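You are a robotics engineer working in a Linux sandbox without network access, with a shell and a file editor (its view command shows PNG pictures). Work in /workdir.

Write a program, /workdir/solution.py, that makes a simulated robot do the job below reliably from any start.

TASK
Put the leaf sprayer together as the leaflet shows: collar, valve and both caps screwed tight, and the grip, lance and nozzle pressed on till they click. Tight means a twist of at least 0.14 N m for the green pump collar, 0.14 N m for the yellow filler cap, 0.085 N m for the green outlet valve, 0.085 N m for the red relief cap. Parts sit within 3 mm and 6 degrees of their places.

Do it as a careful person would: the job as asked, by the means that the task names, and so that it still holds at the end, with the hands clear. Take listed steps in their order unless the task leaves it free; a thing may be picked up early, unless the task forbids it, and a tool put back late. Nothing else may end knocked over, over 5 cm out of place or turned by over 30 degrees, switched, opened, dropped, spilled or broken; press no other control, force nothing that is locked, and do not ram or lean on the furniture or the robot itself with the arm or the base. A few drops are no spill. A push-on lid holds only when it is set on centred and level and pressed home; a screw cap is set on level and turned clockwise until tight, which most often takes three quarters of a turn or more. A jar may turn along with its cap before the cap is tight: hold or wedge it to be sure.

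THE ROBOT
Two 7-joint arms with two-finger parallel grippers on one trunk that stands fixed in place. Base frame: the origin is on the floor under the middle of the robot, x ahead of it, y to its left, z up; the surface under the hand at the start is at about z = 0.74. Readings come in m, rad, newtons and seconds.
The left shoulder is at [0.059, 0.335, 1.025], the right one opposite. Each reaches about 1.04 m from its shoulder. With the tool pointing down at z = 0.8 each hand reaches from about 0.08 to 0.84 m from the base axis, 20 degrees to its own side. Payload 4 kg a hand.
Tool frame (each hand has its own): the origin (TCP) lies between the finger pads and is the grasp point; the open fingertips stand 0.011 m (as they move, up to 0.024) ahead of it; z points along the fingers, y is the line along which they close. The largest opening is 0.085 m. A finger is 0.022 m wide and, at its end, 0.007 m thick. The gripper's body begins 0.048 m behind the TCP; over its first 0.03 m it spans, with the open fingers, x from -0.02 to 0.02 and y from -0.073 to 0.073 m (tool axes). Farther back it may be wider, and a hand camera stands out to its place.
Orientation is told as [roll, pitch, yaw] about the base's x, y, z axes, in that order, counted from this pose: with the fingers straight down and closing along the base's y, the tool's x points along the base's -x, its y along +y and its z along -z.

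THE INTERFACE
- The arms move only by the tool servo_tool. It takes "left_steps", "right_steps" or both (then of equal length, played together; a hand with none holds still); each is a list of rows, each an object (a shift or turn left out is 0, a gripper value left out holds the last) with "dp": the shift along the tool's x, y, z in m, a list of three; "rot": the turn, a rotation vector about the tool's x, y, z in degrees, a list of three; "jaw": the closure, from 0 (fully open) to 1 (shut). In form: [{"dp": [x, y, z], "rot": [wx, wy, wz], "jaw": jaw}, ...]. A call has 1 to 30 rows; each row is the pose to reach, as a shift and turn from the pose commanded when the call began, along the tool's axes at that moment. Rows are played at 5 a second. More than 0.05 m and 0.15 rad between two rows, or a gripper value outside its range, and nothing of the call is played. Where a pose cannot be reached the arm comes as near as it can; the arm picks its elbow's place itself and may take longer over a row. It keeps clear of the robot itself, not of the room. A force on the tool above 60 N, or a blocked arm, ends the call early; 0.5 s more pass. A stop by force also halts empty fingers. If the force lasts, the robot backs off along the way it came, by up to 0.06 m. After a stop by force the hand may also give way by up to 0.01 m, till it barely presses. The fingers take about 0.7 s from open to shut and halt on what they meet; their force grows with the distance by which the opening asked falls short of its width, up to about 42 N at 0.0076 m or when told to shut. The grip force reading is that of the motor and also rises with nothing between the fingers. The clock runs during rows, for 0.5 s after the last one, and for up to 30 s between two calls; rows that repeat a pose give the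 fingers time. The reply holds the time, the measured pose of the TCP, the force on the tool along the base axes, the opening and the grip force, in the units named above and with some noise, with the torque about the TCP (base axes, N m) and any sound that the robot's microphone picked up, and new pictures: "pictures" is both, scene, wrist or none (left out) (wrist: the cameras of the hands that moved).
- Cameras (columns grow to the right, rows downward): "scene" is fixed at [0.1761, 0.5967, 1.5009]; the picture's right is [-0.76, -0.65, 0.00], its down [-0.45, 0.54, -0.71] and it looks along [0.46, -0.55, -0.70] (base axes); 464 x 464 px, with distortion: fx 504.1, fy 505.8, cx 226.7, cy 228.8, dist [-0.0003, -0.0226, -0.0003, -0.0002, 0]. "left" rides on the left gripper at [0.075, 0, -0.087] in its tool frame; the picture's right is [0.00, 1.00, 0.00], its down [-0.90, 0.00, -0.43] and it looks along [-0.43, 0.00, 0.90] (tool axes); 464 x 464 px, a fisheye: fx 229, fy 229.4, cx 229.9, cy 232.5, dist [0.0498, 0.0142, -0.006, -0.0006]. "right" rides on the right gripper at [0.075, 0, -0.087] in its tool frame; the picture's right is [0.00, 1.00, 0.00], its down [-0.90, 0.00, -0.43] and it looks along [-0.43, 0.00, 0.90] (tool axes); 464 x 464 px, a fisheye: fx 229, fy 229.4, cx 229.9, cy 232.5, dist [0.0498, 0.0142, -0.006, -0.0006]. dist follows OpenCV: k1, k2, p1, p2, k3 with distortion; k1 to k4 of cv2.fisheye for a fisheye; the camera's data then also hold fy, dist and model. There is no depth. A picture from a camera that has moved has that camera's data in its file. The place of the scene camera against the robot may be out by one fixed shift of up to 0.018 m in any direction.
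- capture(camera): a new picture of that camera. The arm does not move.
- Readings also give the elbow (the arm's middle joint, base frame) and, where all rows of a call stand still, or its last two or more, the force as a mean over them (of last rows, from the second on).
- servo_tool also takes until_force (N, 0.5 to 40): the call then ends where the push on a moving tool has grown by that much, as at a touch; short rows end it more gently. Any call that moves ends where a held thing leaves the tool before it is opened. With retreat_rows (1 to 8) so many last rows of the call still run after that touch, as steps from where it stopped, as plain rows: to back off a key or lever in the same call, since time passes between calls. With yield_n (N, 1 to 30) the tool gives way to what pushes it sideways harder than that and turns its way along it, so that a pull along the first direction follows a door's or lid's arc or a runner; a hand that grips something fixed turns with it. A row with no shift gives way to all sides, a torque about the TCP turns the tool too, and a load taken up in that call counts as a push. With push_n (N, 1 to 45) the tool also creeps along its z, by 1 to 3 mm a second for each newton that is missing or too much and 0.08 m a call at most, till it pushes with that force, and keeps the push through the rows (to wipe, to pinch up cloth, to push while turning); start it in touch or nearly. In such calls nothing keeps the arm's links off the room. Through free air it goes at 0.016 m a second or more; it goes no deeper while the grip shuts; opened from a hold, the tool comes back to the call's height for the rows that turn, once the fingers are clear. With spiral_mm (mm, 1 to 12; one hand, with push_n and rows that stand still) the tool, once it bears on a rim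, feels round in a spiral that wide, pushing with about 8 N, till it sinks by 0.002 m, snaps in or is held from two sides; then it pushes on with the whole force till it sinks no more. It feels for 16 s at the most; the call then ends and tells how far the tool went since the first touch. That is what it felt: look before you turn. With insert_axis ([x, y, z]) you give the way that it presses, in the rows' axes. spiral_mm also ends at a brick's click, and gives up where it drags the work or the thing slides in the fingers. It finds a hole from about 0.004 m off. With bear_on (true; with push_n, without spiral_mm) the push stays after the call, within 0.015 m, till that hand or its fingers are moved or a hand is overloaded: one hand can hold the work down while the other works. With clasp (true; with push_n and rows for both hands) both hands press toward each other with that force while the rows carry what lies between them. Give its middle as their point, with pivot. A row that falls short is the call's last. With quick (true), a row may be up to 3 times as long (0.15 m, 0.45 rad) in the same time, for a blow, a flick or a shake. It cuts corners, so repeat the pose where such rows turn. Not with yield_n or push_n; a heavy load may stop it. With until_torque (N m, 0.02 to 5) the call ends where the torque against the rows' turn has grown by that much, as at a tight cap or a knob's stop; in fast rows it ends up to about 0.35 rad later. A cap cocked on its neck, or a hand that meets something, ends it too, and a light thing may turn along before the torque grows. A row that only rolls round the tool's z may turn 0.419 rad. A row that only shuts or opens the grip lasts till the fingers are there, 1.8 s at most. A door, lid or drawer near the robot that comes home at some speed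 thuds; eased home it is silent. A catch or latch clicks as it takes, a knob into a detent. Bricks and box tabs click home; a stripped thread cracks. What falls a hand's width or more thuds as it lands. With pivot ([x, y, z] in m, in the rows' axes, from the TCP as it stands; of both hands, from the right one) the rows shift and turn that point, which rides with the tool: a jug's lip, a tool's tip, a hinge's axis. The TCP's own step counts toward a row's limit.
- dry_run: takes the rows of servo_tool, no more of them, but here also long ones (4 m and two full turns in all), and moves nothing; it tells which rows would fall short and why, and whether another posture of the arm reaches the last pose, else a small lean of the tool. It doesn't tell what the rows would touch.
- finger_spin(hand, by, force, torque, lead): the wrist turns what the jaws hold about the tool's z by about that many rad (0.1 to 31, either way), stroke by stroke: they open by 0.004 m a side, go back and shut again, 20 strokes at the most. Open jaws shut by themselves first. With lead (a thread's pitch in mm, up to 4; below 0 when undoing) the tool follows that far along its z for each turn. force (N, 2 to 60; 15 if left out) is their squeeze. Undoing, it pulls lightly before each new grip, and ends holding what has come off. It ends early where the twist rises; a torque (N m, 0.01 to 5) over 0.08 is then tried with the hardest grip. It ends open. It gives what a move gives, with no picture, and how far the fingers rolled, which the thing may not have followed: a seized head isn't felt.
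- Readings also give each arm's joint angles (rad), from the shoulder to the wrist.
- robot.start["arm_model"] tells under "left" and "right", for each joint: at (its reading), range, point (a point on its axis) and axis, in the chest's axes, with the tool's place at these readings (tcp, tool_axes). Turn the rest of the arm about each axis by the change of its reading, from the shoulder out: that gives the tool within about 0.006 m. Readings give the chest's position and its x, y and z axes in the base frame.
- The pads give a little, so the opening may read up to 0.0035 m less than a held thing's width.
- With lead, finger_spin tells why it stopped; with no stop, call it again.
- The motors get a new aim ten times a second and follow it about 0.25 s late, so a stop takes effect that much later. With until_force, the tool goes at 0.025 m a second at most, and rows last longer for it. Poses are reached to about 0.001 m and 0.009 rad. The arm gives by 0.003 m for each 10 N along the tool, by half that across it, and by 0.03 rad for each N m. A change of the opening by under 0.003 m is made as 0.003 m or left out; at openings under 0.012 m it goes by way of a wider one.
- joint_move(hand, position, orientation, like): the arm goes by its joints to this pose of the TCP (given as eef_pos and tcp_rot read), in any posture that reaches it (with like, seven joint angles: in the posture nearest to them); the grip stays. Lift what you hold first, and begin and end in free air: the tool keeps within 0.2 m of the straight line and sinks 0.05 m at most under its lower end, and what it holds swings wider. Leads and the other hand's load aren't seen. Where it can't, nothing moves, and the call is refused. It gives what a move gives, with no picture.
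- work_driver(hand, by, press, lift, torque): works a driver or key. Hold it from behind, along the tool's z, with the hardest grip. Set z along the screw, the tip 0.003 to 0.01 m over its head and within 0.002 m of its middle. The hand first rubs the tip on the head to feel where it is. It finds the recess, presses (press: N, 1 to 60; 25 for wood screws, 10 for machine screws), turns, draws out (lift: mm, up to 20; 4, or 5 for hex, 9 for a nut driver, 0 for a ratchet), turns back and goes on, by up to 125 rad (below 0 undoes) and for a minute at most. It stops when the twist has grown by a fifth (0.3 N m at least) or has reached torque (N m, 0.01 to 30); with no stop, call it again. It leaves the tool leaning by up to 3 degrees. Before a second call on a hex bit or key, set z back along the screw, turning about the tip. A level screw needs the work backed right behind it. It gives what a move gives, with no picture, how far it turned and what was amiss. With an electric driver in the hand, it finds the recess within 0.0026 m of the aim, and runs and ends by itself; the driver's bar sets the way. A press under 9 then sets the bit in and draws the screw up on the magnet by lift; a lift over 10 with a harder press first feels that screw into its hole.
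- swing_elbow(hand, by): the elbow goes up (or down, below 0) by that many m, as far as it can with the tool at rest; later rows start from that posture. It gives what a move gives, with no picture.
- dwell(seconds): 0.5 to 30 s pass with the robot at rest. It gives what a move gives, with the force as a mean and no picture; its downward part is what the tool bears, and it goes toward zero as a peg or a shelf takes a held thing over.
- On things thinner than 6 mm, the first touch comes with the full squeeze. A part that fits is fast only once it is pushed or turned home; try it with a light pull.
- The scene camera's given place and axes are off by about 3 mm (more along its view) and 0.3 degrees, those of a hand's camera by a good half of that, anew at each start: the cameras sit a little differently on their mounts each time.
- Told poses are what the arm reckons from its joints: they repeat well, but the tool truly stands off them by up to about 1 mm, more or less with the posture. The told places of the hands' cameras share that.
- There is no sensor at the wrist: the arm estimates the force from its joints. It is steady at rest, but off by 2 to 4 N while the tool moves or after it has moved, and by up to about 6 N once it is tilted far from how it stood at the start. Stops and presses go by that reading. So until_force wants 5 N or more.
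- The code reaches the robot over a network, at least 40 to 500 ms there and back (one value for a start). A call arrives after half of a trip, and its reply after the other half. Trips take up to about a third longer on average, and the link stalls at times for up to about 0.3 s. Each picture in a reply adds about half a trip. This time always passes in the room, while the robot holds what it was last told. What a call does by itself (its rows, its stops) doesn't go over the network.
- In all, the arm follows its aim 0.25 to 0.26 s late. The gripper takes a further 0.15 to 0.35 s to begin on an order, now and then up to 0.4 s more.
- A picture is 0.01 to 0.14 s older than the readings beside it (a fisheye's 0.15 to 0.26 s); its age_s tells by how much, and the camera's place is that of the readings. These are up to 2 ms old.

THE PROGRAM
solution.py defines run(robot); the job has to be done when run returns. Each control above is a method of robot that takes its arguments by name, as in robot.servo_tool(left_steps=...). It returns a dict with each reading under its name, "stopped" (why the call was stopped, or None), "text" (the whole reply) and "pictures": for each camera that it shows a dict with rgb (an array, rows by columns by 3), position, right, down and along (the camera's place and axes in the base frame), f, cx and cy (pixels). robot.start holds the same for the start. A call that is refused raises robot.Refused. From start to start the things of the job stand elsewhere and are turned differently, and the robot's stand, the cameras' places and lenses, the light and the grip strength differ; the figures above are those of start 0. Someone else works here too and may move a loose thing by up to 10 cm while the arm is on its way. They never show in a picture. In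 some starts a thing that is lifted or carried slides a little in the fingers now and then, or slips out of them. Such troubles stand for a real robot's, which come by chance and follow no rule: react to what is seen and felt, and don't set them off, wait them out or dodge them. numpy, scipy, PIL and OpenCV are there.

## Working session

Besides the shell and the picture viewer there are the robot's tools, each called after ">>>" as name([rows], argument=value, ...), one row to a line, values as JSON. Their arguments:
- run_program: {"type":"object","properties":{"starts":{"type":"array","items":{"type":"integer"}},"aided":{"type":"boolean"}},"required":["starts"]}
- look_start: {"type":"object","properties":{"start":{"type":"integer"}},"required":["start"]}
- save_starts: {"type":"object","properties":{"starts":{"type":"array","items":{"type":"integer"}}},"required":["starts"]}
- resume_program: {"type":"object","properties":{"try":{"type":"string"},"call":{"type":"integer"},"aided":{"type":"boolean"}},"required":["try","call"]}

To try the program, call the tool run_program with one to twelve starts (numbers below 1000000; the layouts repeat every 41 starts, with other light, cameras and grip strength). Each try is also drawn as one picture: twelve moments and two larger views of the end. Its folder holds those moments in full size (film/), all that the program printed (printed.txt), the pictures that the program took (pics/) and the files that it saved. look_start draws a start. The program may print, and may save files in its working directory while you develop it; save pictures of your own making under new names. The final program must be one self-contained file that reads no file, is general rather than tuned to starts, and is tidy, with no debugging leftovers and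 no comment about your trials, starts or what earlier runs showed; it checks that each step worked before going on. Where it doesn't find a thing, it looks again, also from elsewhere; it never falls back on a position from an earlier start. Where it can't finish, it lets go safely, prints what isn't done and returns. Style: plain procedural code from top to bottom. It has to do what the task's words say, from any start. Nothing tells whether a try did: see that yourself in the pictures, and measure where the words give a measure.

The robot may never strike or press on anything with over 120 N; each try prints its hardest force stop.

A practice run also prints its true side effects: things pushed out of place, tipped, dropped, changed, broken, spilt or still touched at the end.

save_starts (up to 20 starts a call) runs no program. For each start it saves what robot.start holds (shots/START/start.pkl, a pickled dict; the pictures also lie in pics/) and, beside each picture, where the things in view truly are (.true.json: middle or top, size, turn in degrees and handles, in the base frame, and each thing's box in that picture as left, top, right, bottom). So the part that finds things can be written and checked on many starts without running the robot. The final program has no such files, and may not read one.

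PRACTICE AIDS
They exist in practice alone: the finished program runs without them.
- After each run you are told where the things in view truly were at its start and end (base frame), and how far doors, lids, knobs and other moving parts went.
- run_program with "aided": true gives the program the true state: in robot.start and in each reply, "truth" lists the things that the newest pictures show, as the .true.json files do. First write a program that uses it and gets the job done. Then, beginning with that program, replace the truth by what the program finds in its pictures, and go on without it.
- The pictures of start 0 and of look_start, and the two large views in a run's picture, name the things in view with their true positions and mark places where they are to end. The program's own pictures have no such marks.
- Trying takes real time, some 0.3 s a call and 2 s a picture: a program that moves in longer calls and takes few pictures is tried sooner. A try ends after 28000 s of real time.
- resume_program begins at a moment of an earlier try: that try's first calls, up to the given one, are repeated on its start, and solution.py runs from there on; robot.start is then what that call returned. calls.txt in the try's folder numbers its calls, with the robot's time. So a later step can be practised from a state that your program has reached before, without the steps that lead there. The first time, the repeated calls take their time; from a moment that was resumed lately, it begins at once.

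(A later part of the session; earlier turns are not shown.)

>>> run_program(starts=[1,9,22,3,4,15,0,2,5,7,8,12], aided=true)

```text
start 1: the program ran to its end; ended at 342 s after 190 calls; force stops 0; side effects: none; picture: runs/018_start1/film.png
truly, at the start (base frame, m): pump seal middle [0.457, 0.084, 0.752], turned -143.0 degrees; pump barrel middle [0.738, 0.15, 0.797], turned -102.0 degrees; valve ball middle [0.439, 0.203, 0.749], turned -43.0 degrees; pump plunger middle [0.67, 0.21, 0.803], turned -90.0 degrees; filler strainer middle [0.854, -0.116, 0.766], turned -158.0 degrees; dip tube middle [0.71, -0.4, 0.802], turned -90.0 degrees; nozzle filter middle [0.492, -0.298, 0.758], turned 61.0 degrees; relief poppet middle [0.496, 0.218, 0.763], turned -113.0 degrees; green pump collar middle [0.609, 0.222, 0.765], turned -143.0 degrees; yellow filler cap middle [0.63, -0.385, 0.762], turned 139.0 degrees; green outlet valve middle [0.51, -0.206, 0.762], turned -13.0 degrees; brass lance middle [0.68, 0.29, 0.793], turned -90.0 degrees; orange nozzle middle [0.626, -0.307, 0.759], turned 171.0 degrees; red relief cap middle [0.426, -0.4, 0.754], turned 96.0 degrees; sprayer tank middle [0.61, -0.075, 0.81], turned -90.0 degrees; sprayer board middle [0.61, -0.05, 0.759], turned -90.0 degrees
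truly, at the end (base frame, m): pump seal middle [0.457, 0.084, 0.752], turned -143.0 degrees; pump barrel middle [0.738, 0.15, 0.797], turned -102.0 degrees; valve ball middle [0.439, 0.203, 0.749], turned -43.0 degrees; pump plunger middle [0.67, 0.21, 0.803], turned -90.0 degrees; filler strainer middle [0.854, -0.116, 0.766], turned -158.0 degrees; dip tube middle [0.71, -0.4, 0.802], turned -90.0 degrees; nozzle filter middle [0.492, -0.298, 0.758], turned 61.0 degrees; green pump collar middle [0.609, 0.222, 0.765], turned -143.0 degrees; yellow filler cap middle [0.63, -0.385, 0.762], turned 139.0 degrees; green outlet valve middle [0.496, -0.203, 0.764], turned -126.0 degrees; brass lance middle [0.68, 0.29, 0.793], turned -90.0 degrees; orange nozzle middle [0.626, -0.307, 0.759], turned 171.0 degrees; red relief cap middle [0.569, -0.049, 0.863], turned -174.0 degrees; muslin middle [0.547, -0.643, 0.757], its own corners [[0.653, -0.579, 0.741], [0.612, -0.685, 0.741], [0.574, -0.785, 0.761], [0.4, -0.572, 0.741]], 38% lying open
The sprayer is put together.

start 9: the program ran to its end; ended at 377 s after 190 calls; force stops 0; side effects: none; picture: runs/018_start9/film.png
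truly, at the start (base frame, m): pump seal middle [0.467, 0.122, 0.753], turned 162.0 degrees; pump barrel middle [0.663, 0.451, 0.757], turned 4.0 degrees; valve ball middle [0.323, 0.206, 0.749], turned 166.0 degrees; pump plunger middle [0.67, 0.26, 0.803], turned -90.0 degrees; filler strainer middle [0.784, -0.248, 0.766], turned 80.0 degrees; dip tube middle [0.71, -0.35, 0.802], turned -90.0 degrees; nozzle filter middle [0.509, -0.337, 0.758], turned -73.0 degrees; relief poppet middle [0.385, 0.23, 0.754], turned -90.0 degrees; green pump collar middle [0.723, 0.017, 0.765], turned -123.0 degrees; black pump grip middle [0.586, 0.211, 0.763], turned 40.0 degrees; yellow filler cap middle [0.626, -0.29, 0.762], turned 83.0 degrees; green outlet valve middle [0.43, -0.146, 0.753], turned -21.0 degrees; brass lance middle [0.68, 0.34, 0.793], turned -90.0 degrees; orange nozzle middle [0.622, -0.377, 0.759], turned -90.0 degrees; red relief cap middle [0.439, -0.275, 0.755], turned 92.0 degrees; sprayer tank middle [0.61, -0.025, 0.81], turned -90.0 degrees
truly, at the end (base frame, m): pump seal middle [0.467, 0.122, 0.753], turned 162.0 degrees; pump barrel middle [0.663, 0.451, 0.757], turned 4.0 degrees; valve ball middle [0.323, 0.206, 0.749], turned 166.0 degrees; pump plunger middle [0.67, 0.26, 0.803], turned -90.0 degrees; filler strainer middle [0.784, -0.248, 0.766], turned 80.0 degrees; dip tube middle [0.71, -0.35, 0.802], turned -90.0 degrees; nozzle filter middle [0.509, -0.337, 0.758], turned -73.0 degrees; green pump collar middle [0.737, 0.004, 0.765], turned -107.0 degrees; black pump grip middle [0.586, 0.211, 0.763], turned 40.0 degrees; yellow filler cap middle [0.626, -0.29, 0.762], turned 83.0 degrees; green outlet valve middle [0.43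, -0.146, 0.753], turned -21.0 degrees; brass lance middle [0.68, 0.34, 0.793], turned -90.0 degrees; orange nozzle middle [0.622, -0.378, 0.759], turned -90.0 degrees; red relief cap middle [0.571, 0.005, 0.863], turned 127.0 degrees; muslin middle [0.547, -0.593, 0.757], its own corners [[0.653, -0.529, 0.741], [0.612, -0.635, 0.741], [0.574, -0.735, 0.761], [0.4, -0.522, 0.741]], 38% lying open
The sprayer is put together.

start 22: the program ran to its end; ended at 308 s after 170 calls; force stops 0; side effects: none; picture: runs/018_start22/film.png
truly, at the start (base frame, m): pump seal middle [0.477, -0.072, 0.753], turned 51.0 degrees; pump barrel middle [0.73, 0.328, 0.797], turned 80.0 degrees; valve ball middle [0.389, 0.202, 0.749], turned 14.0 degrees; pump plunger middle [0.67, 0.26, 0.803], turned -90.0 degrees; filler strainer middle [0.821, -0.257, 0.766], turned -155.0 degrees; dip tube middle [0.71, -0.35, 0.802], turned -90.0 degrees; nozzle filter middle [0.354, -0.088, 0.749], turned 42.0 degrees; relief poppet middle [0.525, 0.27, 0.763], turned 102.0 degrees; green pump collar middle [0.588, 0.437, 0.757], turned -130.0 degrees; black pump grip middle [0.614, 0.158, 0.763], turned -177.0 degrees; yellow filler cap middle [0.587, -0.396, 0.762], turned -122.0 degrees; green outlet valve middle [0.468, -0.305, 0.762], turned 109.0 degrees; brass lance middle [0.68, 0.34, 0.793], turned -90.0 degrees; orange nozzle middle [0.632, -0.293, 0.759], turned 117.0 degrees; red relief cap middle [0.491, -0.437, 0.755], turned -180.0 degrees; sprayer tank middle [0.61, -0.025, 0.81], turned -90.0 degrees
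truly, at the end (base frame, m): pump seal middle [0.458, -0.069, 0.753], turned 68.0 degrees; pump barrel middle [0.73, 0.328, 0.797], turned 80.0 degrees; valve ball middle [0.389, 0.202, 0.749], turned 14.0 degrees; pump plunger middle [0.67, 0.26, 0.803], turned -90.0 degrees; filler strainer middle [0.821, -0.257, 0.766], turned -155.0 degrees; dip tube middle [0.71, -0.35, 0.802], turned -90.0 degrees; nozzle filter middle [0.354, -0.088, 0.749], turned 42.0 degrees; relief poppet middle [0.568, -0.001, 0.856], turned 6.0 degrees; green pump collar middle [0.588, 0.437, 0.757], turned -130.0 degrees; black pump grip middle [0.614, 0.158, 0.763], turned -177.0 degrees; yellow filler cap middle [0.587, -0.396, 0.762], turned -122.0 degrees; green outlet valve middle [0.468, -0.305, 0.762], turned 109.0 degrees; brass lance middle [0.68, 0.34, 0.793], turned -90.0 degrees; orange nozzle middle [0.631, -0.293, 0.759], turned 116.0 degrees; red relief cap middle [0.567, -0.001, 0.863], turned 152.0 degrees; muslin middle [0.545, -0.592, 0.756], its own corners [[0.653, -0.53, 0.741], [0.612, -0.635, 0.741], [0.574, -0.737, 0.758], [0.385, -0.515, 0.743]], 40% lying open
The sprayer is put together.

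start 3: the program ran to its end; ended at 439 s after 292 calls; force stops 0; side effects: none; picture: runs/018_start3/film.png
truly, at the start (base frame, m): pump seal middle [0.499, 0.139, 0.75], turned 147.0 degrees; pump barrel middle [0.781, 0.391, 0.797], turned 12.0 degrees; valve ball middle [0.527, 0.33, 0.758], turned -6.0 degrees; pump plunger middle [0.72, 0.26, 0.803], turned -90.0 degrees; filler strainer middle [0.771, -0.01, 0.775], turned 162.0 degrees; dip tube middle [0.76, -0.35, 0.802], turned -90.0 degrees; nozzle filter middle [0.489, -0.355, 0.749], turned -90.0 degrees; relief poppet middle [0.553, 0.394, 0.763], turned -17.0 degrees; green pump collar middle [0.634, 0.152, 0.765], turned 154.0 degrees; black pump grip middle [0.784, 0.122, 0.763], turned -146.0 degrees; yellow filler cap middle [0.663, -0.409, 0.761], turned -1.0 degrees; green outlet valve middle [0.484, -0.268, 0.753], turned 153.0 degrees; brass lance middle [0.73, 0.34, 0.793], turned -90.0 degrees; orange nozzle middle [0.605, -0.327, 0.759], turned 155.0 degrees; red relief cap middle [0.57, -0.414, 0.754], turned 104.0 degrees; sprayer tank middle [0.66, -0.025, 0.81], turned -90.0 degrees
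truly, at the end (base frame, m): pump seal middle [0.499, 0.139, 0.75], turned 147.0 degrees; pump barrel middle [0.781, 0.391, 0.797], turned 12.0 degrees; valve ball middle [0.527, 0.33, 0.758], turned -6.0 degrees; pump plunger middle [0.72, 0.26, 0.803], turned -90.0 degrees; filler strainer middle [0.773, -0.011, 0.775], turned 161.0 degrees; nozzle filter middle [0.489, -0.355, 0.749], turned -90.0 degrees; relief poppet middle [0.553, 0.394, 0.763], turned -17.0 degrees; green pump collar middle [0.635, 0.155, 0.765], turned 157.0 degrees; black pump grip middle [0.784, 0.122, 0.763], turned -146.0 degrees; yellow filler cap middle [0.663, -0.41, 0.76], turned -1.0 degrees; green outlet valve middle [0.716, 0.015, 0.878], turned -142.0 degrees; brass lance middle [0.73, 0.34, 0.793], turned -90.0 degrees; orange nozzle middle [0.605, -0.327, 0.759], turned 155.0 degrees; red relief cap middle [0.57, -0.414, 0.754], turned 104.0 degrees; muslin middle [0.597, -0.593, 0.757], its own corners [[0.703, -0.529, 0.741], [0.662, -0.635, 0.741], [0.624, -0.735, 0.761], [0.45, -0.522, 0.741]], 38% lying open
Trying again: the tank is not where it was
Trying again: the tank is not where it was
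Trying again: the tank is not where it was
Trying again: the tank is not where it was
Trying again: the tank is not where it was
Trying again: the tank is not where it was
Not done: valve

start 4: the program ran to its end; ended at 525 s after 335 calls; force stops 0; side effects: none; picture: runs/018_start4/film.png
truly, at the start (base frame, m): pump seal middle [0.465, -0.087, 0.753], turned -158.0 degrees; pump barrel middle [0.67, 0.13, 0.797], turned -90.0 degrees; valve ball middle [0.466, 0.278, 0.758], turned -168.0 degrees; pump plunger middle [0.67, 0.21, 0.803], turned -90.0 degrees; filler strainer middle [0.735, -0.301, 0.775], turned -45.0 degrees; dip tube middle [0.71, -0.4, 0.802], turned -90.0 degrees; nozzle filter middle [0.494, -0.315, 0.758], turned 61.0 degrees; relief poppet middle [0.408, 0.169, 0.754], turned -30.0 degrees; green pump collar middle [0.607, 0.323, 0.765], turned -135.0 degrees; black pump grip middle [0.62, 0.244, 0.763], turned -175.0 degrees; yellow filler cap middle [0.613, -0.304, 0.762], turned -36.0 degrees; green outlet valve middle [0.477, -0.172, 0.762], turned 10.0 degrees; brass lance middle [0.68, 0.29, 0.793], turned -90.0 degrees; orange nozzle middle [0.634, -0.485, 0.75], turned -65.0 degrees; red relief cap middle [0.507, -0.227, 0.763], turned 29.0 degrees; sprayer tank middle [0.61, -0.075, 0.81], turned -90.0 degrees
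truly, at the end (base frame, m): pump seal middle [0.465, -0.087, 0.753], turned -158.0 degrees; pump barrel middle [0.67, 0.13, 0.797], turned -90.0 degrees; valve ball middle [0.466, 0.278, 0.758], turned -168.0 degrees; pump plunger middle [0.67, 0.21, 0.803], turned -90.0 degrees; filler strainer middle [0.735, -0.301, 0.775], turned -45.0 degrees; dip tube middle [0.648, -0.049, 0.817], turned -67.0 degrees; nozzle filter middle [0.494, -0.315, 0.758], turned 61.0 degrees; relief poppet middle [0.408, 0.169, 0.754], turned -30.0 degrees; green pump collar middle [0.607, 0.323, 0.765], turned -135.0 degrees; black pump grip middle [0.62, 0.244, 0.763], turned -175.0 degrees; yellow filler cap middle [0.613, -0.304, 0.762], turned -36.0 degrees; green outlet valve middle [0.65, -0.05, 0.878], turned 64.0 degrees; brass lance middle [0.68, 0.29, 0.793], turned -90.0 degrees; orange nozzle middle [0.634, -0.485, 0.75], turned -65.0 degrees; red relief cap middle [0.507, -0.227, 0.763], turned 29.0 degrees; muslin middle [0.546, -0.644, 0.757], its own corners [[0.653, -0.58, 0.741], [0.612, -0.685, 0.741], [0.573, -0.785, 0.761], [0.399, -0.572, 0.741]], 38% lying open
The sprayer is put together.

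start 15: the program ran to its end; ended at 305 s after 151 calls; force stops 0; side effects: none; picture: runs/018_start15/film.png
truly, at the start (base frame, m): pump seal middle [0.45, 0.004, 0.75], turned 127.0 degrees; pump barrel middle [0.73, -0.117, 0.797], turned -61.0 degrees; valve ball middle [0.528, 0.086, 0.758], turned 16.0 degrees; pump plunger middle [0.67, 0.11, 0.803], turned -90.0 degrees; filler strainer middle [0.728, -0.613, 0.762], turned -174.0 degrees; dip tube middle [0.71, -0.5, 0.802], turned -90.0 degrees; nozzle filter middle [0.467, -0.441, 0.758], turned 167.0 degrees; relief poppet middle [0.394, 0.088, 0.754], turned -13.0 degrees; green pump collar middle [0.591, 0.232, 0.765], turned 131.0 degrees; black pump grip middle [0.726, 0.3, 0.755], turned -131.0 degrees; yellow filler cap middle [0.632, -0.565, 0.759], turned 16.0 degrees; green outlet valve middle [0.368, -0.421, 0.753], turned -180.0 degrees; brass lance middle [0.68, 0.19, 0.793], turned -90.0 degrees; orange nozzle middle [0.582, -0.458, 0.759], turned -154.0 degrees; red relief cap middle [0.463, -0.508, 0.763], turned 15.0 degrees; sprayer tank middle [0.61, -0.175, 0.81], turned -90.0 degrees
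truly, at the end (base frame, m): pump seal middle [0.45, 0.004, 0.75], turned 127.0 degrees; pump barrel middle [0.812, -0.162, 0.758], turned -88.0 degrees; valve ball middle [0.528, 0.086, 0.758], turned 16.0 degrees; pump plunger middle [0.67, 0.11, 0.803], turned -90.0 degrees; dip tube middle [0.71, -0.5, 0.802], turned -90.0 degrees; nozzle filter middle [0.467, -0.441, 0.758], turned 167.0 degrees; relief poppet middle [0.394, 0.088, 0.754], turned -13.0 degrees; green pump collar middle [0.591, 0.232, 0.765], turned 131.0 degrees; black pump grip middle [0.726, 0.3, 0.755], turned -131.0 degrees; yellow filler cap middle [0.608, -0.21, 0.863], turned 36.0 degrees; green outlet valve middle [0.368, -0.421, 0.753], turned -180.0 degrees; brass lance middle [0.68, 0.19, 0.793], turned -90.0 degrees; orange nozzle middle [0.582, -0.458, 0.759], turned -155.0 degrees; red relief cap middle [0.463, -0.508, 0.763], turned 15.0 degrees; muslin middle [0.547, -0.743, 0.757], its own corners [[0.653, -0.679, 0.741], [0.612, -0.785, 0.741], [0.574, -0.885, 0.761], [0.4, -0.672, 0.741]], 38% lying open
The sprayer is put together.

start 0: the program ran to its end; ended at 410 s after 202 calls; force stops 0; side effects: none; picture: runs/018_start0/film.png
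truly, at the start (base frame, m): pump seal middle [0.49, -0.128, 0.749], turned 109.0 degrees; pump barrel middle [0.731, 0.334, 0.788], turned -91.0 degrees; valve ball middle [0.469, 0.151, 0.749], turned -95.0 degrees; pump plunger middle [0.72, 0.16, 0.803], turned -90.0 degrees; filler strainer middle [0.796, -0.208, 0.775], turned 156.0 degrees; dip tube middle [0.76, -0.45, 0.802], turned -90.0 degrees; nozzle filter middle [0.49, -0.265, 0.749], turned 100.0 degrees; relief poppet middle [0.511, 0.323, 0.754], turned -24.0 degrees; green pump collar middle [0.661, 0.086, 0.765], turned 0.0 degrees; black pump grip middle [0.642, 0.317, 0.756], turned -136.0 degrees; yellow filler cap middle [0.68, -0.4, 0.762], turned -90.0 degrees; green outlet valve middle [0.484, -0.424, 0.753], turned -3.0 degrees; brass lance middle [0.73, 0.24, 0.793], turned -90.0 degrees; orange nozzle middle [0.628, -0.31, 0.766], turned -90.0 degrees; red relief cap middle [0.571, -0.481, 0.763], turned -118.0 degrees; sprayer tank middle [0.66, -0.125, 0.81], turned -90.0 degrees
truly, at the end (base frame, m): pump seal middle [0.49, -0.128, 0.749], turned 109.0 degrees; pump barrel middle [0.731, 0.334, 0.788], turned -91.0 degrees; valve ball middle [0.469, 0.151, 0.749], turned -95.0 degrees; pump plunger middle [0.72, 0.16, 0.803], turned -90.0 degrees; filler strainer middle [0.796, -0.208, 0.775], turned 156.0 degrees; nozzle filter middle [0.693, -0.1, 0.983], turned 137.0 degrees; relief poppet middle [0.511, 0.323, 0.754], turned -24.0 degrees; green pump collar middle [0.661, 0.086, 0.765], turned 0.0 degrees; black pump grip middle [0.642, 0.317, 0.756], turned -136.0 degrees; yellow filler cap middle [0.68, -0.4, 0.762], turned -90.0 degrees; green outlet valve middle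 [0.695, -0.102, 0.878], turned 63.0 degrees; orange nozzle middle [0.688, -0.096, 0.991], turned -133.0 degrees; red relief cap middle [0.571, -0.481, 0.763], turned -118.0 degrees; muslin middle [0.597, -0.693, 0.757], its own corners [[0.703, -0.629, 0.741], [0.662, -0.735, 0.741], [0.624, -0.835, 0.761], [0.45, -0.622, 0.741]], 38% lying open
The sprayer is put together.

start 2: the program ran to its end; ended at 437 s after 277 calls; force stops 0; side effects: none; picture: runs/018_start2/film.png
truly, at the start (base frame, m): pump seal middle [0.443, 0.003, 0.744], turned 103.0 degrees; pump barrel middle [0.667, 0.485, 0.788], turned 115.0 degrees; valve ball middle [0.467, 0.293, 0.749], turned -147.0 degrees; pump plunger middle [0.72, 0.31, 0.803], turned -90.0 degrees; filler strainer middle [0.805, 0.005, 0.775], turned -177.0 degrees; dip tube middle [0.76, -0.3, 0.802], turned -90.0 degrees; nozzle filter middle [0.439, -0.08, 0.749], turned -57.0 degrees; relief poppet middle [0.515, 0.42, 0.763], turned 23.0 degrees; green pump collar middle [0.63, 0.279, 0.765], turned 20.0 degrees; black pump grip middle [0.668, 0.185, 0.763], turned 6.0 degrees; yellow filler cap middle [0.683, -0.337, 0.762], turned -58.0 degrees; green outlet valve middle [0.489, -0.176, 0.757], turned -148.0 degrees; brass lance middle [0.73, 0.39, 0.793], turned -90.0 degrees; orange nozzle middle [0.644, -0.16, 0.759], turned 155.0 degrees; red relief cap middle [0.513, -0.28, 0.763], turned -96.0 degrees; sprayer tank middle [0.66, 0.025, 0.81], turned -90.0 degrees
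truly, at the end (base frame, m): pump seal middle [0.443, 0.003, 0.744], turned 103.0 degrees; pump barrel middle [0.667, 0.485, 0.788], turned 115.0 degrees; valve ball middle [0.467, 0.293, 0.749], turned -147.0 degrees; pump plunger middle [0.72, 0.31, 0.803], turned -90.0 degrees; filler strainer middle [0.805, 0.005, 0.775], turned -178.0 degrees; nozzle filter middle [0.7, 0.048, 0.983], turned 3.0 degrees; green pump collar middle [0.63, 0.279, 0.765], turned 19.0 degrees; black pump grip middle [0.684, 0.202, 0.763], turned 36.0 degrees; yellow filler cap middle [0.683, -0.337, 0.762], turned -58.0 degrees; green outlet valve middle [0.702, 0.046, 0.878], turned 39.0 degrees; brass lance middle [0.7, 0.048, 0.94], turned -143.0 degrees; orange nozzle middle [0.694, 0.052, 0.991], turned -122.0 degrees; red relief cap middle [0.513, -0.28, 0.763], turned -96.0 degrees; muslin middle [0.596, -0.544, 0.757], its own corners [[0.703, -0.48, 0.741], [0.662, -0.585, 0.741], [0.623, -0.685, 0.761], [0.449, -0.472, 0.741]], 38% lying open
Trying again: the nozzle lies otherwise than it seemed
The sprayer is put together.

start 5: the program ran to its end; ended at 344 s after 175 calls; force stops 0; side effects: none; picture: runs/018_start5/film.png
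truly, at the start (base frame, m): pump seal middle [0.558, -0.045, 0.753], turned 153.0 degrees; pump barrel middle [0.664, 0.342, 0.797], turned 82.0 degrees; valve ball middle [0.484, 0.173, 0.749], turned -86.0 degrees; pump plunger middle [0.72, 0.21, 0.803], turned -90.0 degrees; filler strainer middle [0.885, -0.192, 0.766], turned 82.0 degrees; dip tube middle [0.76, -0.4, 0.802], turned -90.0 degrees; nozzle filter middle [0.547, -0.189, 0.758], turned 139.0 degrees; relief poppet middle [0.56, 0.333, 0.763], turned 50.0 degrees; green pump collar middle [0.662, 0.154, 0.765], turned 95.0 degrees; black pump grip middle [0.783, 0.226, 0.763], turned -97.0 degrees; yellow filler cap middle [0.62, -0.407, 0.762], turned -161.0 degrees; green outlet valve middle [0.485, -0.333, 0.753], turned -2.0 degrees; brass lance middle [0.73, 0.29, 0.793], turned -90.0 degrees; orange nozzle middle [0.663, -0.252, 0.759], turned 157.0 degrees; red relief cap middle [0.523, -0.485, 0.754], turned 166.0 degrees; sprayer tank middle [0.66, -0.075, 0.81], turned -90.0 degrees
truly, at the end (base frame, m): pump seal middle [0.558, -0.045, 0.753], turned 152.0 degrees; pump barrel middle [0.664, 0.342, 0.797], turned 82.0 degrees; valve ball middle [0.484, 0.173, 0.749], turned -86.0 degrees; pump plunger middle [0.72, 0.21, 0.803], turned -90.0 degrees; filler strainer middle [0.885, -0.192, 0.766], turned 82.0 degrees; nozzle filter middle [0.692, -0.041, 0.983], turned 128.0 degrees; relief poppet middle [0.56, 0.333, 0.763], turned 50.0 degrees; green pump collar middle [0.662, 0.154, 0.765], turned 95.0 degrees; black pump grip middle [0.783, 0.226, 0.763], turned -97.0 degrees; yellow filler cap middle [0.62, -0.407, 0.762], turned -162.0 degrees; green outlet valve middle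 [0.695, -0.04, 0.878], turned 107.0 degrees; brass lance middle [0.692, -0.041, 0.94], turned -137.0 degrees; orange nozzle middle [0.686, -0.039, 0.991], turned -107.0 degrees; red relief cap middle [0.523, -0.485, 0.754], turned 166.0 degrees; muslin middle [0.596, -0.644, 0.757], its own corners [[0.703, -0.58, 0.741], [0.662, -0.685, 0.741], [0.623, -0.785, 0.761], [0.449, -0.572, 0.741]], 38% lying open
The sprayer is put together.

start 7: the program ran to its end; ended at 411 s after 247 calls; force stops 0; side effects: none; picture: runs/018_start7/film.png
truly, at the start (base frame, m): pump seal middle [0.492, -0.034, 0.744], turned -158.0 degrees; pump barrel middle [0.691, 0.247, 0.797], turned 22.0 degrees; valve ball middle [0.471, 0.18, 0.749], turned -118.0 degrees; pump plunger middle [0.77, 0.21, 0.803], turned -90.0 degrees; filler strainer middle [0.767, -0.316, 0.775], turned -170.0 degrees; dip tube middle [0.81, -0.4, 0.802], turned -90.0 degrees; nozzle filter middle [0.511, -0.156, 0.749], turned -175.0 degrees; relief poppet middle [0.606, 0.223, 0.763], turned 43.0 degrees; green pump collar middle [0.7, 0.132, 0.765], turned 104.0 degrees; black pump grip middle [0.713, 0.404, 0.755], turned -91.0 degrees; yellow filler cap middle [0.739, -0.418, 0.762], turned -112.0 degrees; green outlet valve middle [0.586, -0.317, 0.763], turned -106.0 degrees; brass lance middle [0.78, 0.29, 0.793], turned -90.0 degrees; orange nozzle middle [0.741, -0.503, 0.75], turned -80.0 degrees; red relief cap middle [0.538, -0.234, 0.754], turned -90.0 degrees; sprayer tank middle [0.71, -0.075, 0.81], turned -90.0 degrees
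truly, at the end (base frame, m): pump seal middle [0.492, -0.034, 0.744], turned -158.0 degrees; pump barrel middle [0.691, 0.247, 0.797], turned 22.0 degrees; pump plunger middle [0.77, 0.21, 0.803], turned -90.0 degrees; filler strainer middle [0.767, -0.316, 0.775], turned -170.0 degrees; nozzle filter middle [0.736, -0.036, 0.983], turned -129.0 degrees; relief poppet middle [0.606, 0.223, 0.763], turned 43.0 degrees; green pump collar middle [0.7, 0.132, 0.765], turned 104.0 degrees; black pump grip middle [0.713, 0.404, 0.755], turned -91.0 degrees; yellow filler cap middle [0.739, -0.418, 0.762], turned -112.0 degrees; green outlet valve middle [0.734, -0.035, 0.878], turned -127.0 degrees; brass lance middle [0.736, -0.036, 0.94], turned -91.0 degrees; orange nozzle middle [0.726, -0.024, 0.999], turned -67.0 degrees; red relief cap middle [0.538, -0.234, 0.754], turned -90.0 degrees; muslin middle [0.647, -0.643, 0.757], its own corners [[0.753, -0.579, 0.741], [0.712, -0.685, 0.741], [0.674, -0.785, 0.761], [0.5, -0.572, 0.741]], 38% lying open
The sprayer is put together.

start 8: the program ran to its end; ended at 313 s after 173 calls; force stops 0; side effects: none; picture: runs/018_start8/film.png
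truly, at the start (base frame, m): pump seal middle [0.485, -0.036, 0.753], turned -127.0 degrees; pump barrel middle [0.692, 0.342, 0.797], turned -107.0 degrees; valve ball middle [0.473, 0.294, 0.758], turned 75.0 degrees; pump plunger middle [0.67, 0.21, 0.803], turned -90.0 degrees; filler strainer middle [0.701, -0.518, 0.762], turned -6.0 degrees; dip tube middle [0.71, -0.4, 0.802], turned -90.0 degrees; nozzle filter middle [0.44, -0.251, 0.749], turned -166.0 degrees; relief poppet middle [0.447, 0.219, 0.754], turned 18.0 degrees; green pump collar middle [0.593, 0.216, 0.765], turned -104.0 degrees; black pump grip middle [0.573, 0.106, 0.763], turned 170.0 degrees; yellow filler cap middle [0.624, -0.382, 0.762], turned 2.0 degrees; green outlet valve middle [0.494, -0.475, 0.753], turned 105.0 degrees; brass lance middle [0.68, 0.29, 0.793], turned -90.0 degrees; orange nozzle middle [0.635, -0.467, 0.754], turned -96.0 degrees; red relief cap middle [0.549, -0.269, 0.763], turned -138.0 degrees; sprayer tank middle [0.61, -0.075, 0.81], turned -90.0 degrees
truly, at the end (base frame, m): pump seal middle [0.485, -0.036, 0.753], turned -127.0 degrees; pump barrel middle [0.692, 0.342, 0.797], turned -107.0 degrees; valve ball middle [0.473, 0.294, 0.758], turned 75.0 degrees; pump plunger middle [0.67, 0.21, 0.803], turned -90.0 degrees; filler strainer middle [0.701, -0.518, 0.762], turned -6.0 degrees; nozzle filter middle [0.651, -0.047, 0.983], turned -155.0 degrees; relief poppet middle [0.447, 0.219, 0.754], turned 18.0 degrees; green pump collar middle [0.593, 0.216, 0.765], turned -104.0 degrees; black pump grip middle [0.573, 0.106, 0.763], turned 170.0 degrees; yellow filler cap middle [0.624, -0.382, 0.762], turned 2.0 degrees; green outlet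 valve middle [0.649, -0.046, 0.878], turned -125.0 degrees; brass lance middle [0.651, -0.048, 0.94], turned 169.0 degrees; orange nozzle middle [0.644, -0.045, 0.991], turned -112.0 degrees; red relief cap middle [0.549, -0.269, 0.763], turned -138.0 degrees; muslin middle [0.547, -0.643, 0.757], its own corners [[0.653, -0.579, 0.741], [0.612, -0.685, 0.741], [0.574, -0.785, 0.761], [0.4, -0.572, 0.741]], 38% lying open
The sprayer is put together.

start 12: the program ran to its end; ended at 379 s after 168 calls; force stops 0; side effects: none; picture: runs/018_start12/film.png
truly, at the start (base frame, m): pump seal middle [0.515, 0.042, 0.753], turned -88.0 degrees; pump barrel middle [0.65, 0.289, 0.797], turned -80.0 degrees; valve ball middle [0.587, 0.274, 0.758], turned 52.0 degrees; pump plunger middle [0.72, 0.16, 0.803], turned -90.0 degrees; filler strainer middle [0.869, -0.268, 0.763], turned 73.0 degrees; dip tube middle [0.76, -0.45, 0.802], turned -90.0 degrees; nozzle filter middle [0.446, -0.237, 0.749], turned 138.0 degrees; relief poppet middle [0.592, 0.163, 0.763], turned -115.0 degrees; green pump collar middle [0.645, 0.057, 0.765], turned -13.0 degrees; black pump grip middle [0.792, 0.224, 0.763], turned -2.0 degrees; yellow filler cap middle [0.636, -0.382, 0.762], turned 71.0 degrees; green outlet valve middle [0.461, -0.417, 0.753], turned -104.0 degrees; brass lance middle [0.73, 0.24, 0.793], turned -90.0 degrees; orange nozzle middle [0.628, -0.31, 0.766], turned -90.0 degrees; red relief cap middle [0.544, -0.451, 0.763], turned 1.0 degrees; sprayer tank middle [0.66, -0.125, 0.81], turned -90.0 degrees
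truly, at the end (base frame, m): pump seal middle [0.515, 0.042, 0.753], turned -88.0 degrees; pump barrel middle [0.65, 0.289, 0.797], turned -80.0 degrees; valve ball middle [0.587, 0.274, 0.758], turned 52.0 degrees; pump plunger middle [0.72, 0.16, 0.803], turned -90.0 degrees; filler strainer middle [0.869, -0.268, 0.763], turned 73.0 degrees; nozzle filter middle [0.702, -0.102, 0.983], turned 135.0 degrees; relief poppet middle [0.592, 0.163, 0.763], turned -115.0 degrees; green pump collar middle [0.645, 0.057, 0.765], turned -13.0 degrees; black pump grip middle [0.792, 0.224, 0.763], turned -2.0 degrees; yellow filler cap middle [0.636, -0.382, 0.762], turned 71.0 degrees; green outlet valve middle [0.704, -0.101, 0.878], turned 112.0 degrees; orange nozzle middle [0.695, -0.099, 0.99], turned -115.0 degrees; red relief cap middle [0.544, -0.451, 0.763], turned 1.0 degrees; muslin middle [0.597, -0.693, 0.757], its own corners [[0.703, -0.629, 0.741], [0.662, -0.735, 0.741], [0.624, -0.835, 0.761], [0.45, -0.622, 0.741]], 38% lying open
The sprayer is put together.
```

```bash
cd /workdir; grep -h STRIP runs/018_start1/log.txt | cut -c1-150
```

```text
 164.6 STRIP N 14 Fz 13.1 Tz -0.19 turned 160 followed -0.1 (171.0, -90.0, 105.4) 
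 172.5 STRIP N 14 Fz 12.8 Tz -0.11 turned 310 followed 0.3 (22.0, -90.0, 103.4) 
 198.7 STRIP N 14 Fz 13.5 Tz -0.11 turned 470 followed -0.1 (-141.0, -90.0, 102.4) 
 205.7 STRIP N 14 Fz 12.7 Tz -0.04 turned 620 followed 0.3 (68.0, -90.0, 101.4) 
 227.4 STRIP N 14 Fz 12.2 Tz -0.15 turned 630 followed -0.3 (57.0, -90.0, 101.4) 
 230.9 STRIP N 3 Fz 3.5 Tz -0.09 turned 638 followed -0.0 (49.0, -90.0, 101.4) 
 234.3 STRIP N 3 Fz 3.4 Tz -0.04 turned 646 followed 0.0 (41.0, -90.0, 101.4) 
 237.6 STRIP N 3 Fz 4.1 Tz -0.01 turned 654 followed -0.1 (33.0, -90.0, 100.4) 
 240.9 STRIP N 3 Fz 3.1 Tz -0.08 turned 662 followed 0.1 (25.0, -90.0, 100.4) 
 244.2 STRIP N 3 Fz 5.0 Tz -0.05 turned 670 followed 0.1 (18.0, -90.0, 100.4) 
 247.5 STRIP N 3 Fz 3.4 Tz -0.18 turned 678 followed -0.0 (10.0, -90.0, 100.4) 
 250.8 STRIP N 3 Fz 4.6 Tz -0.16 turned 686 followed -0.2 (1.0, -90.0, 100.4) 
 254.1 STRIP N 3 Fz 3.8 Tz -0.14 turned 694 followed -0.1 (-6.0, -90.0, 100.4) 
 257.4 STRIP N 3 Fz 3.1 Tz -0.09 turned 702 followed 0.1 (-14.0, -90.0, 100.4) 
 260.8 STRIP N 3 Fz 6.1 Tz -0.01 turned 710 followed 0.1 (-22.0, -90.0, 100.4) 
 264.1 STRIP N 3 Fz 4.2 Tz 0.07 turned 718 followed 0.3 (-29.0, -91.0, 100.4) 
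 267.5 STRIP N 3 Fz 2.6 Tz 0.04 turned 723 followed 2.5 (-30.0, -93.0, 100.4) 
 270.8 STRIP N 3 Fz 2.9 Tz -0.06 turned 724 followed 7.9 (-30.0, -101.0, 100.4) 
 274.2 STRIP N 6 Fz 7.3 Tz 0.06 turned 725 followed 7.1 (-30.0, -108.0, 100.4) 
 277.5 STRIP N 9 Fz 9.3 Tz 0.16 turned 725 followed 7.4 (-29.0, -116.0, 100.4) 
 281.0 STRIP N 12 Fz 11.2 Tz 0.09 turned 733 followed 0.1 (-29.0, -116.0, 100.4) 
 284.4 STRIP N 12 Fz 10.8 Tz 0.19 turned 741 followed -0.0 (-29.0, -116.0, 100.4) 
 287.7 STRIP N 12 Fz 8.8 Tz 0.07 turned 749 followed 0.0 (-29.0, -116.0, 100.4) 
 291.1 STRIP N 12 Fz 10.0 Tz 0.17 turned 754 followed 3.5 (-30.0, -119.0, 100.4) 
 294.4 STRIP N 16 Fz 11.6 Tz 0.39 turned 755 followed 6.2 (-30.0, -125.0, 100.4) 
 297.7 STRIP N 22 Fz 14.8 Tz 0.23 turned 763 followed 0.1 (-30.0, -125.0, 100.4) 
 301.1 STRIP N 22 Fz 11.8 Tz 0.18 turned 771 followed -0.0 (-30.0, -125.0, 100.4) 
 304.4 STRIP N 22 Fz 11.8 Tz -0.01 turned 779 followed 0.0 (-30.0, -125.0, 100.4) 
 307.8 STRIP N 22 Fz 10.8 Tz 0.20 turned 786 followed 1.1 (-29.0, -127.0, 100.4) 
 311.1 STRIP N 22 Fz 11.5 Tz 0.30 turned 787 followed 7.4 (-30.0, -134.0, 100.4) 
 314.6 STRIP N 32 Fz 17.6 Tz 0.12 turned 795 followed 0.1 (-30.0, -134.0, 100.4) 
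 317.9 STRIP N 32 Fz 13.3 Tz 0.04 turned 803 followed 0.1 (-30.0, -134.0, 100.4) 
 321.3 STRIP N 32 Fz 13.3 Tz 0.20 turned 810 followed 0.6 (-29.0, -135.0, 100.4) 
 324.6 STRIP N 32 Fz 12.6 Tz 0.26 turned 816 followed 1.6 (-30.0, -136.0, 100.4) 
 327.9 STRIP N 32 Fz 12.9 Tz 0.20 turned 817 followed 7.2 (-30.0, -143.0, 100.4) 
```

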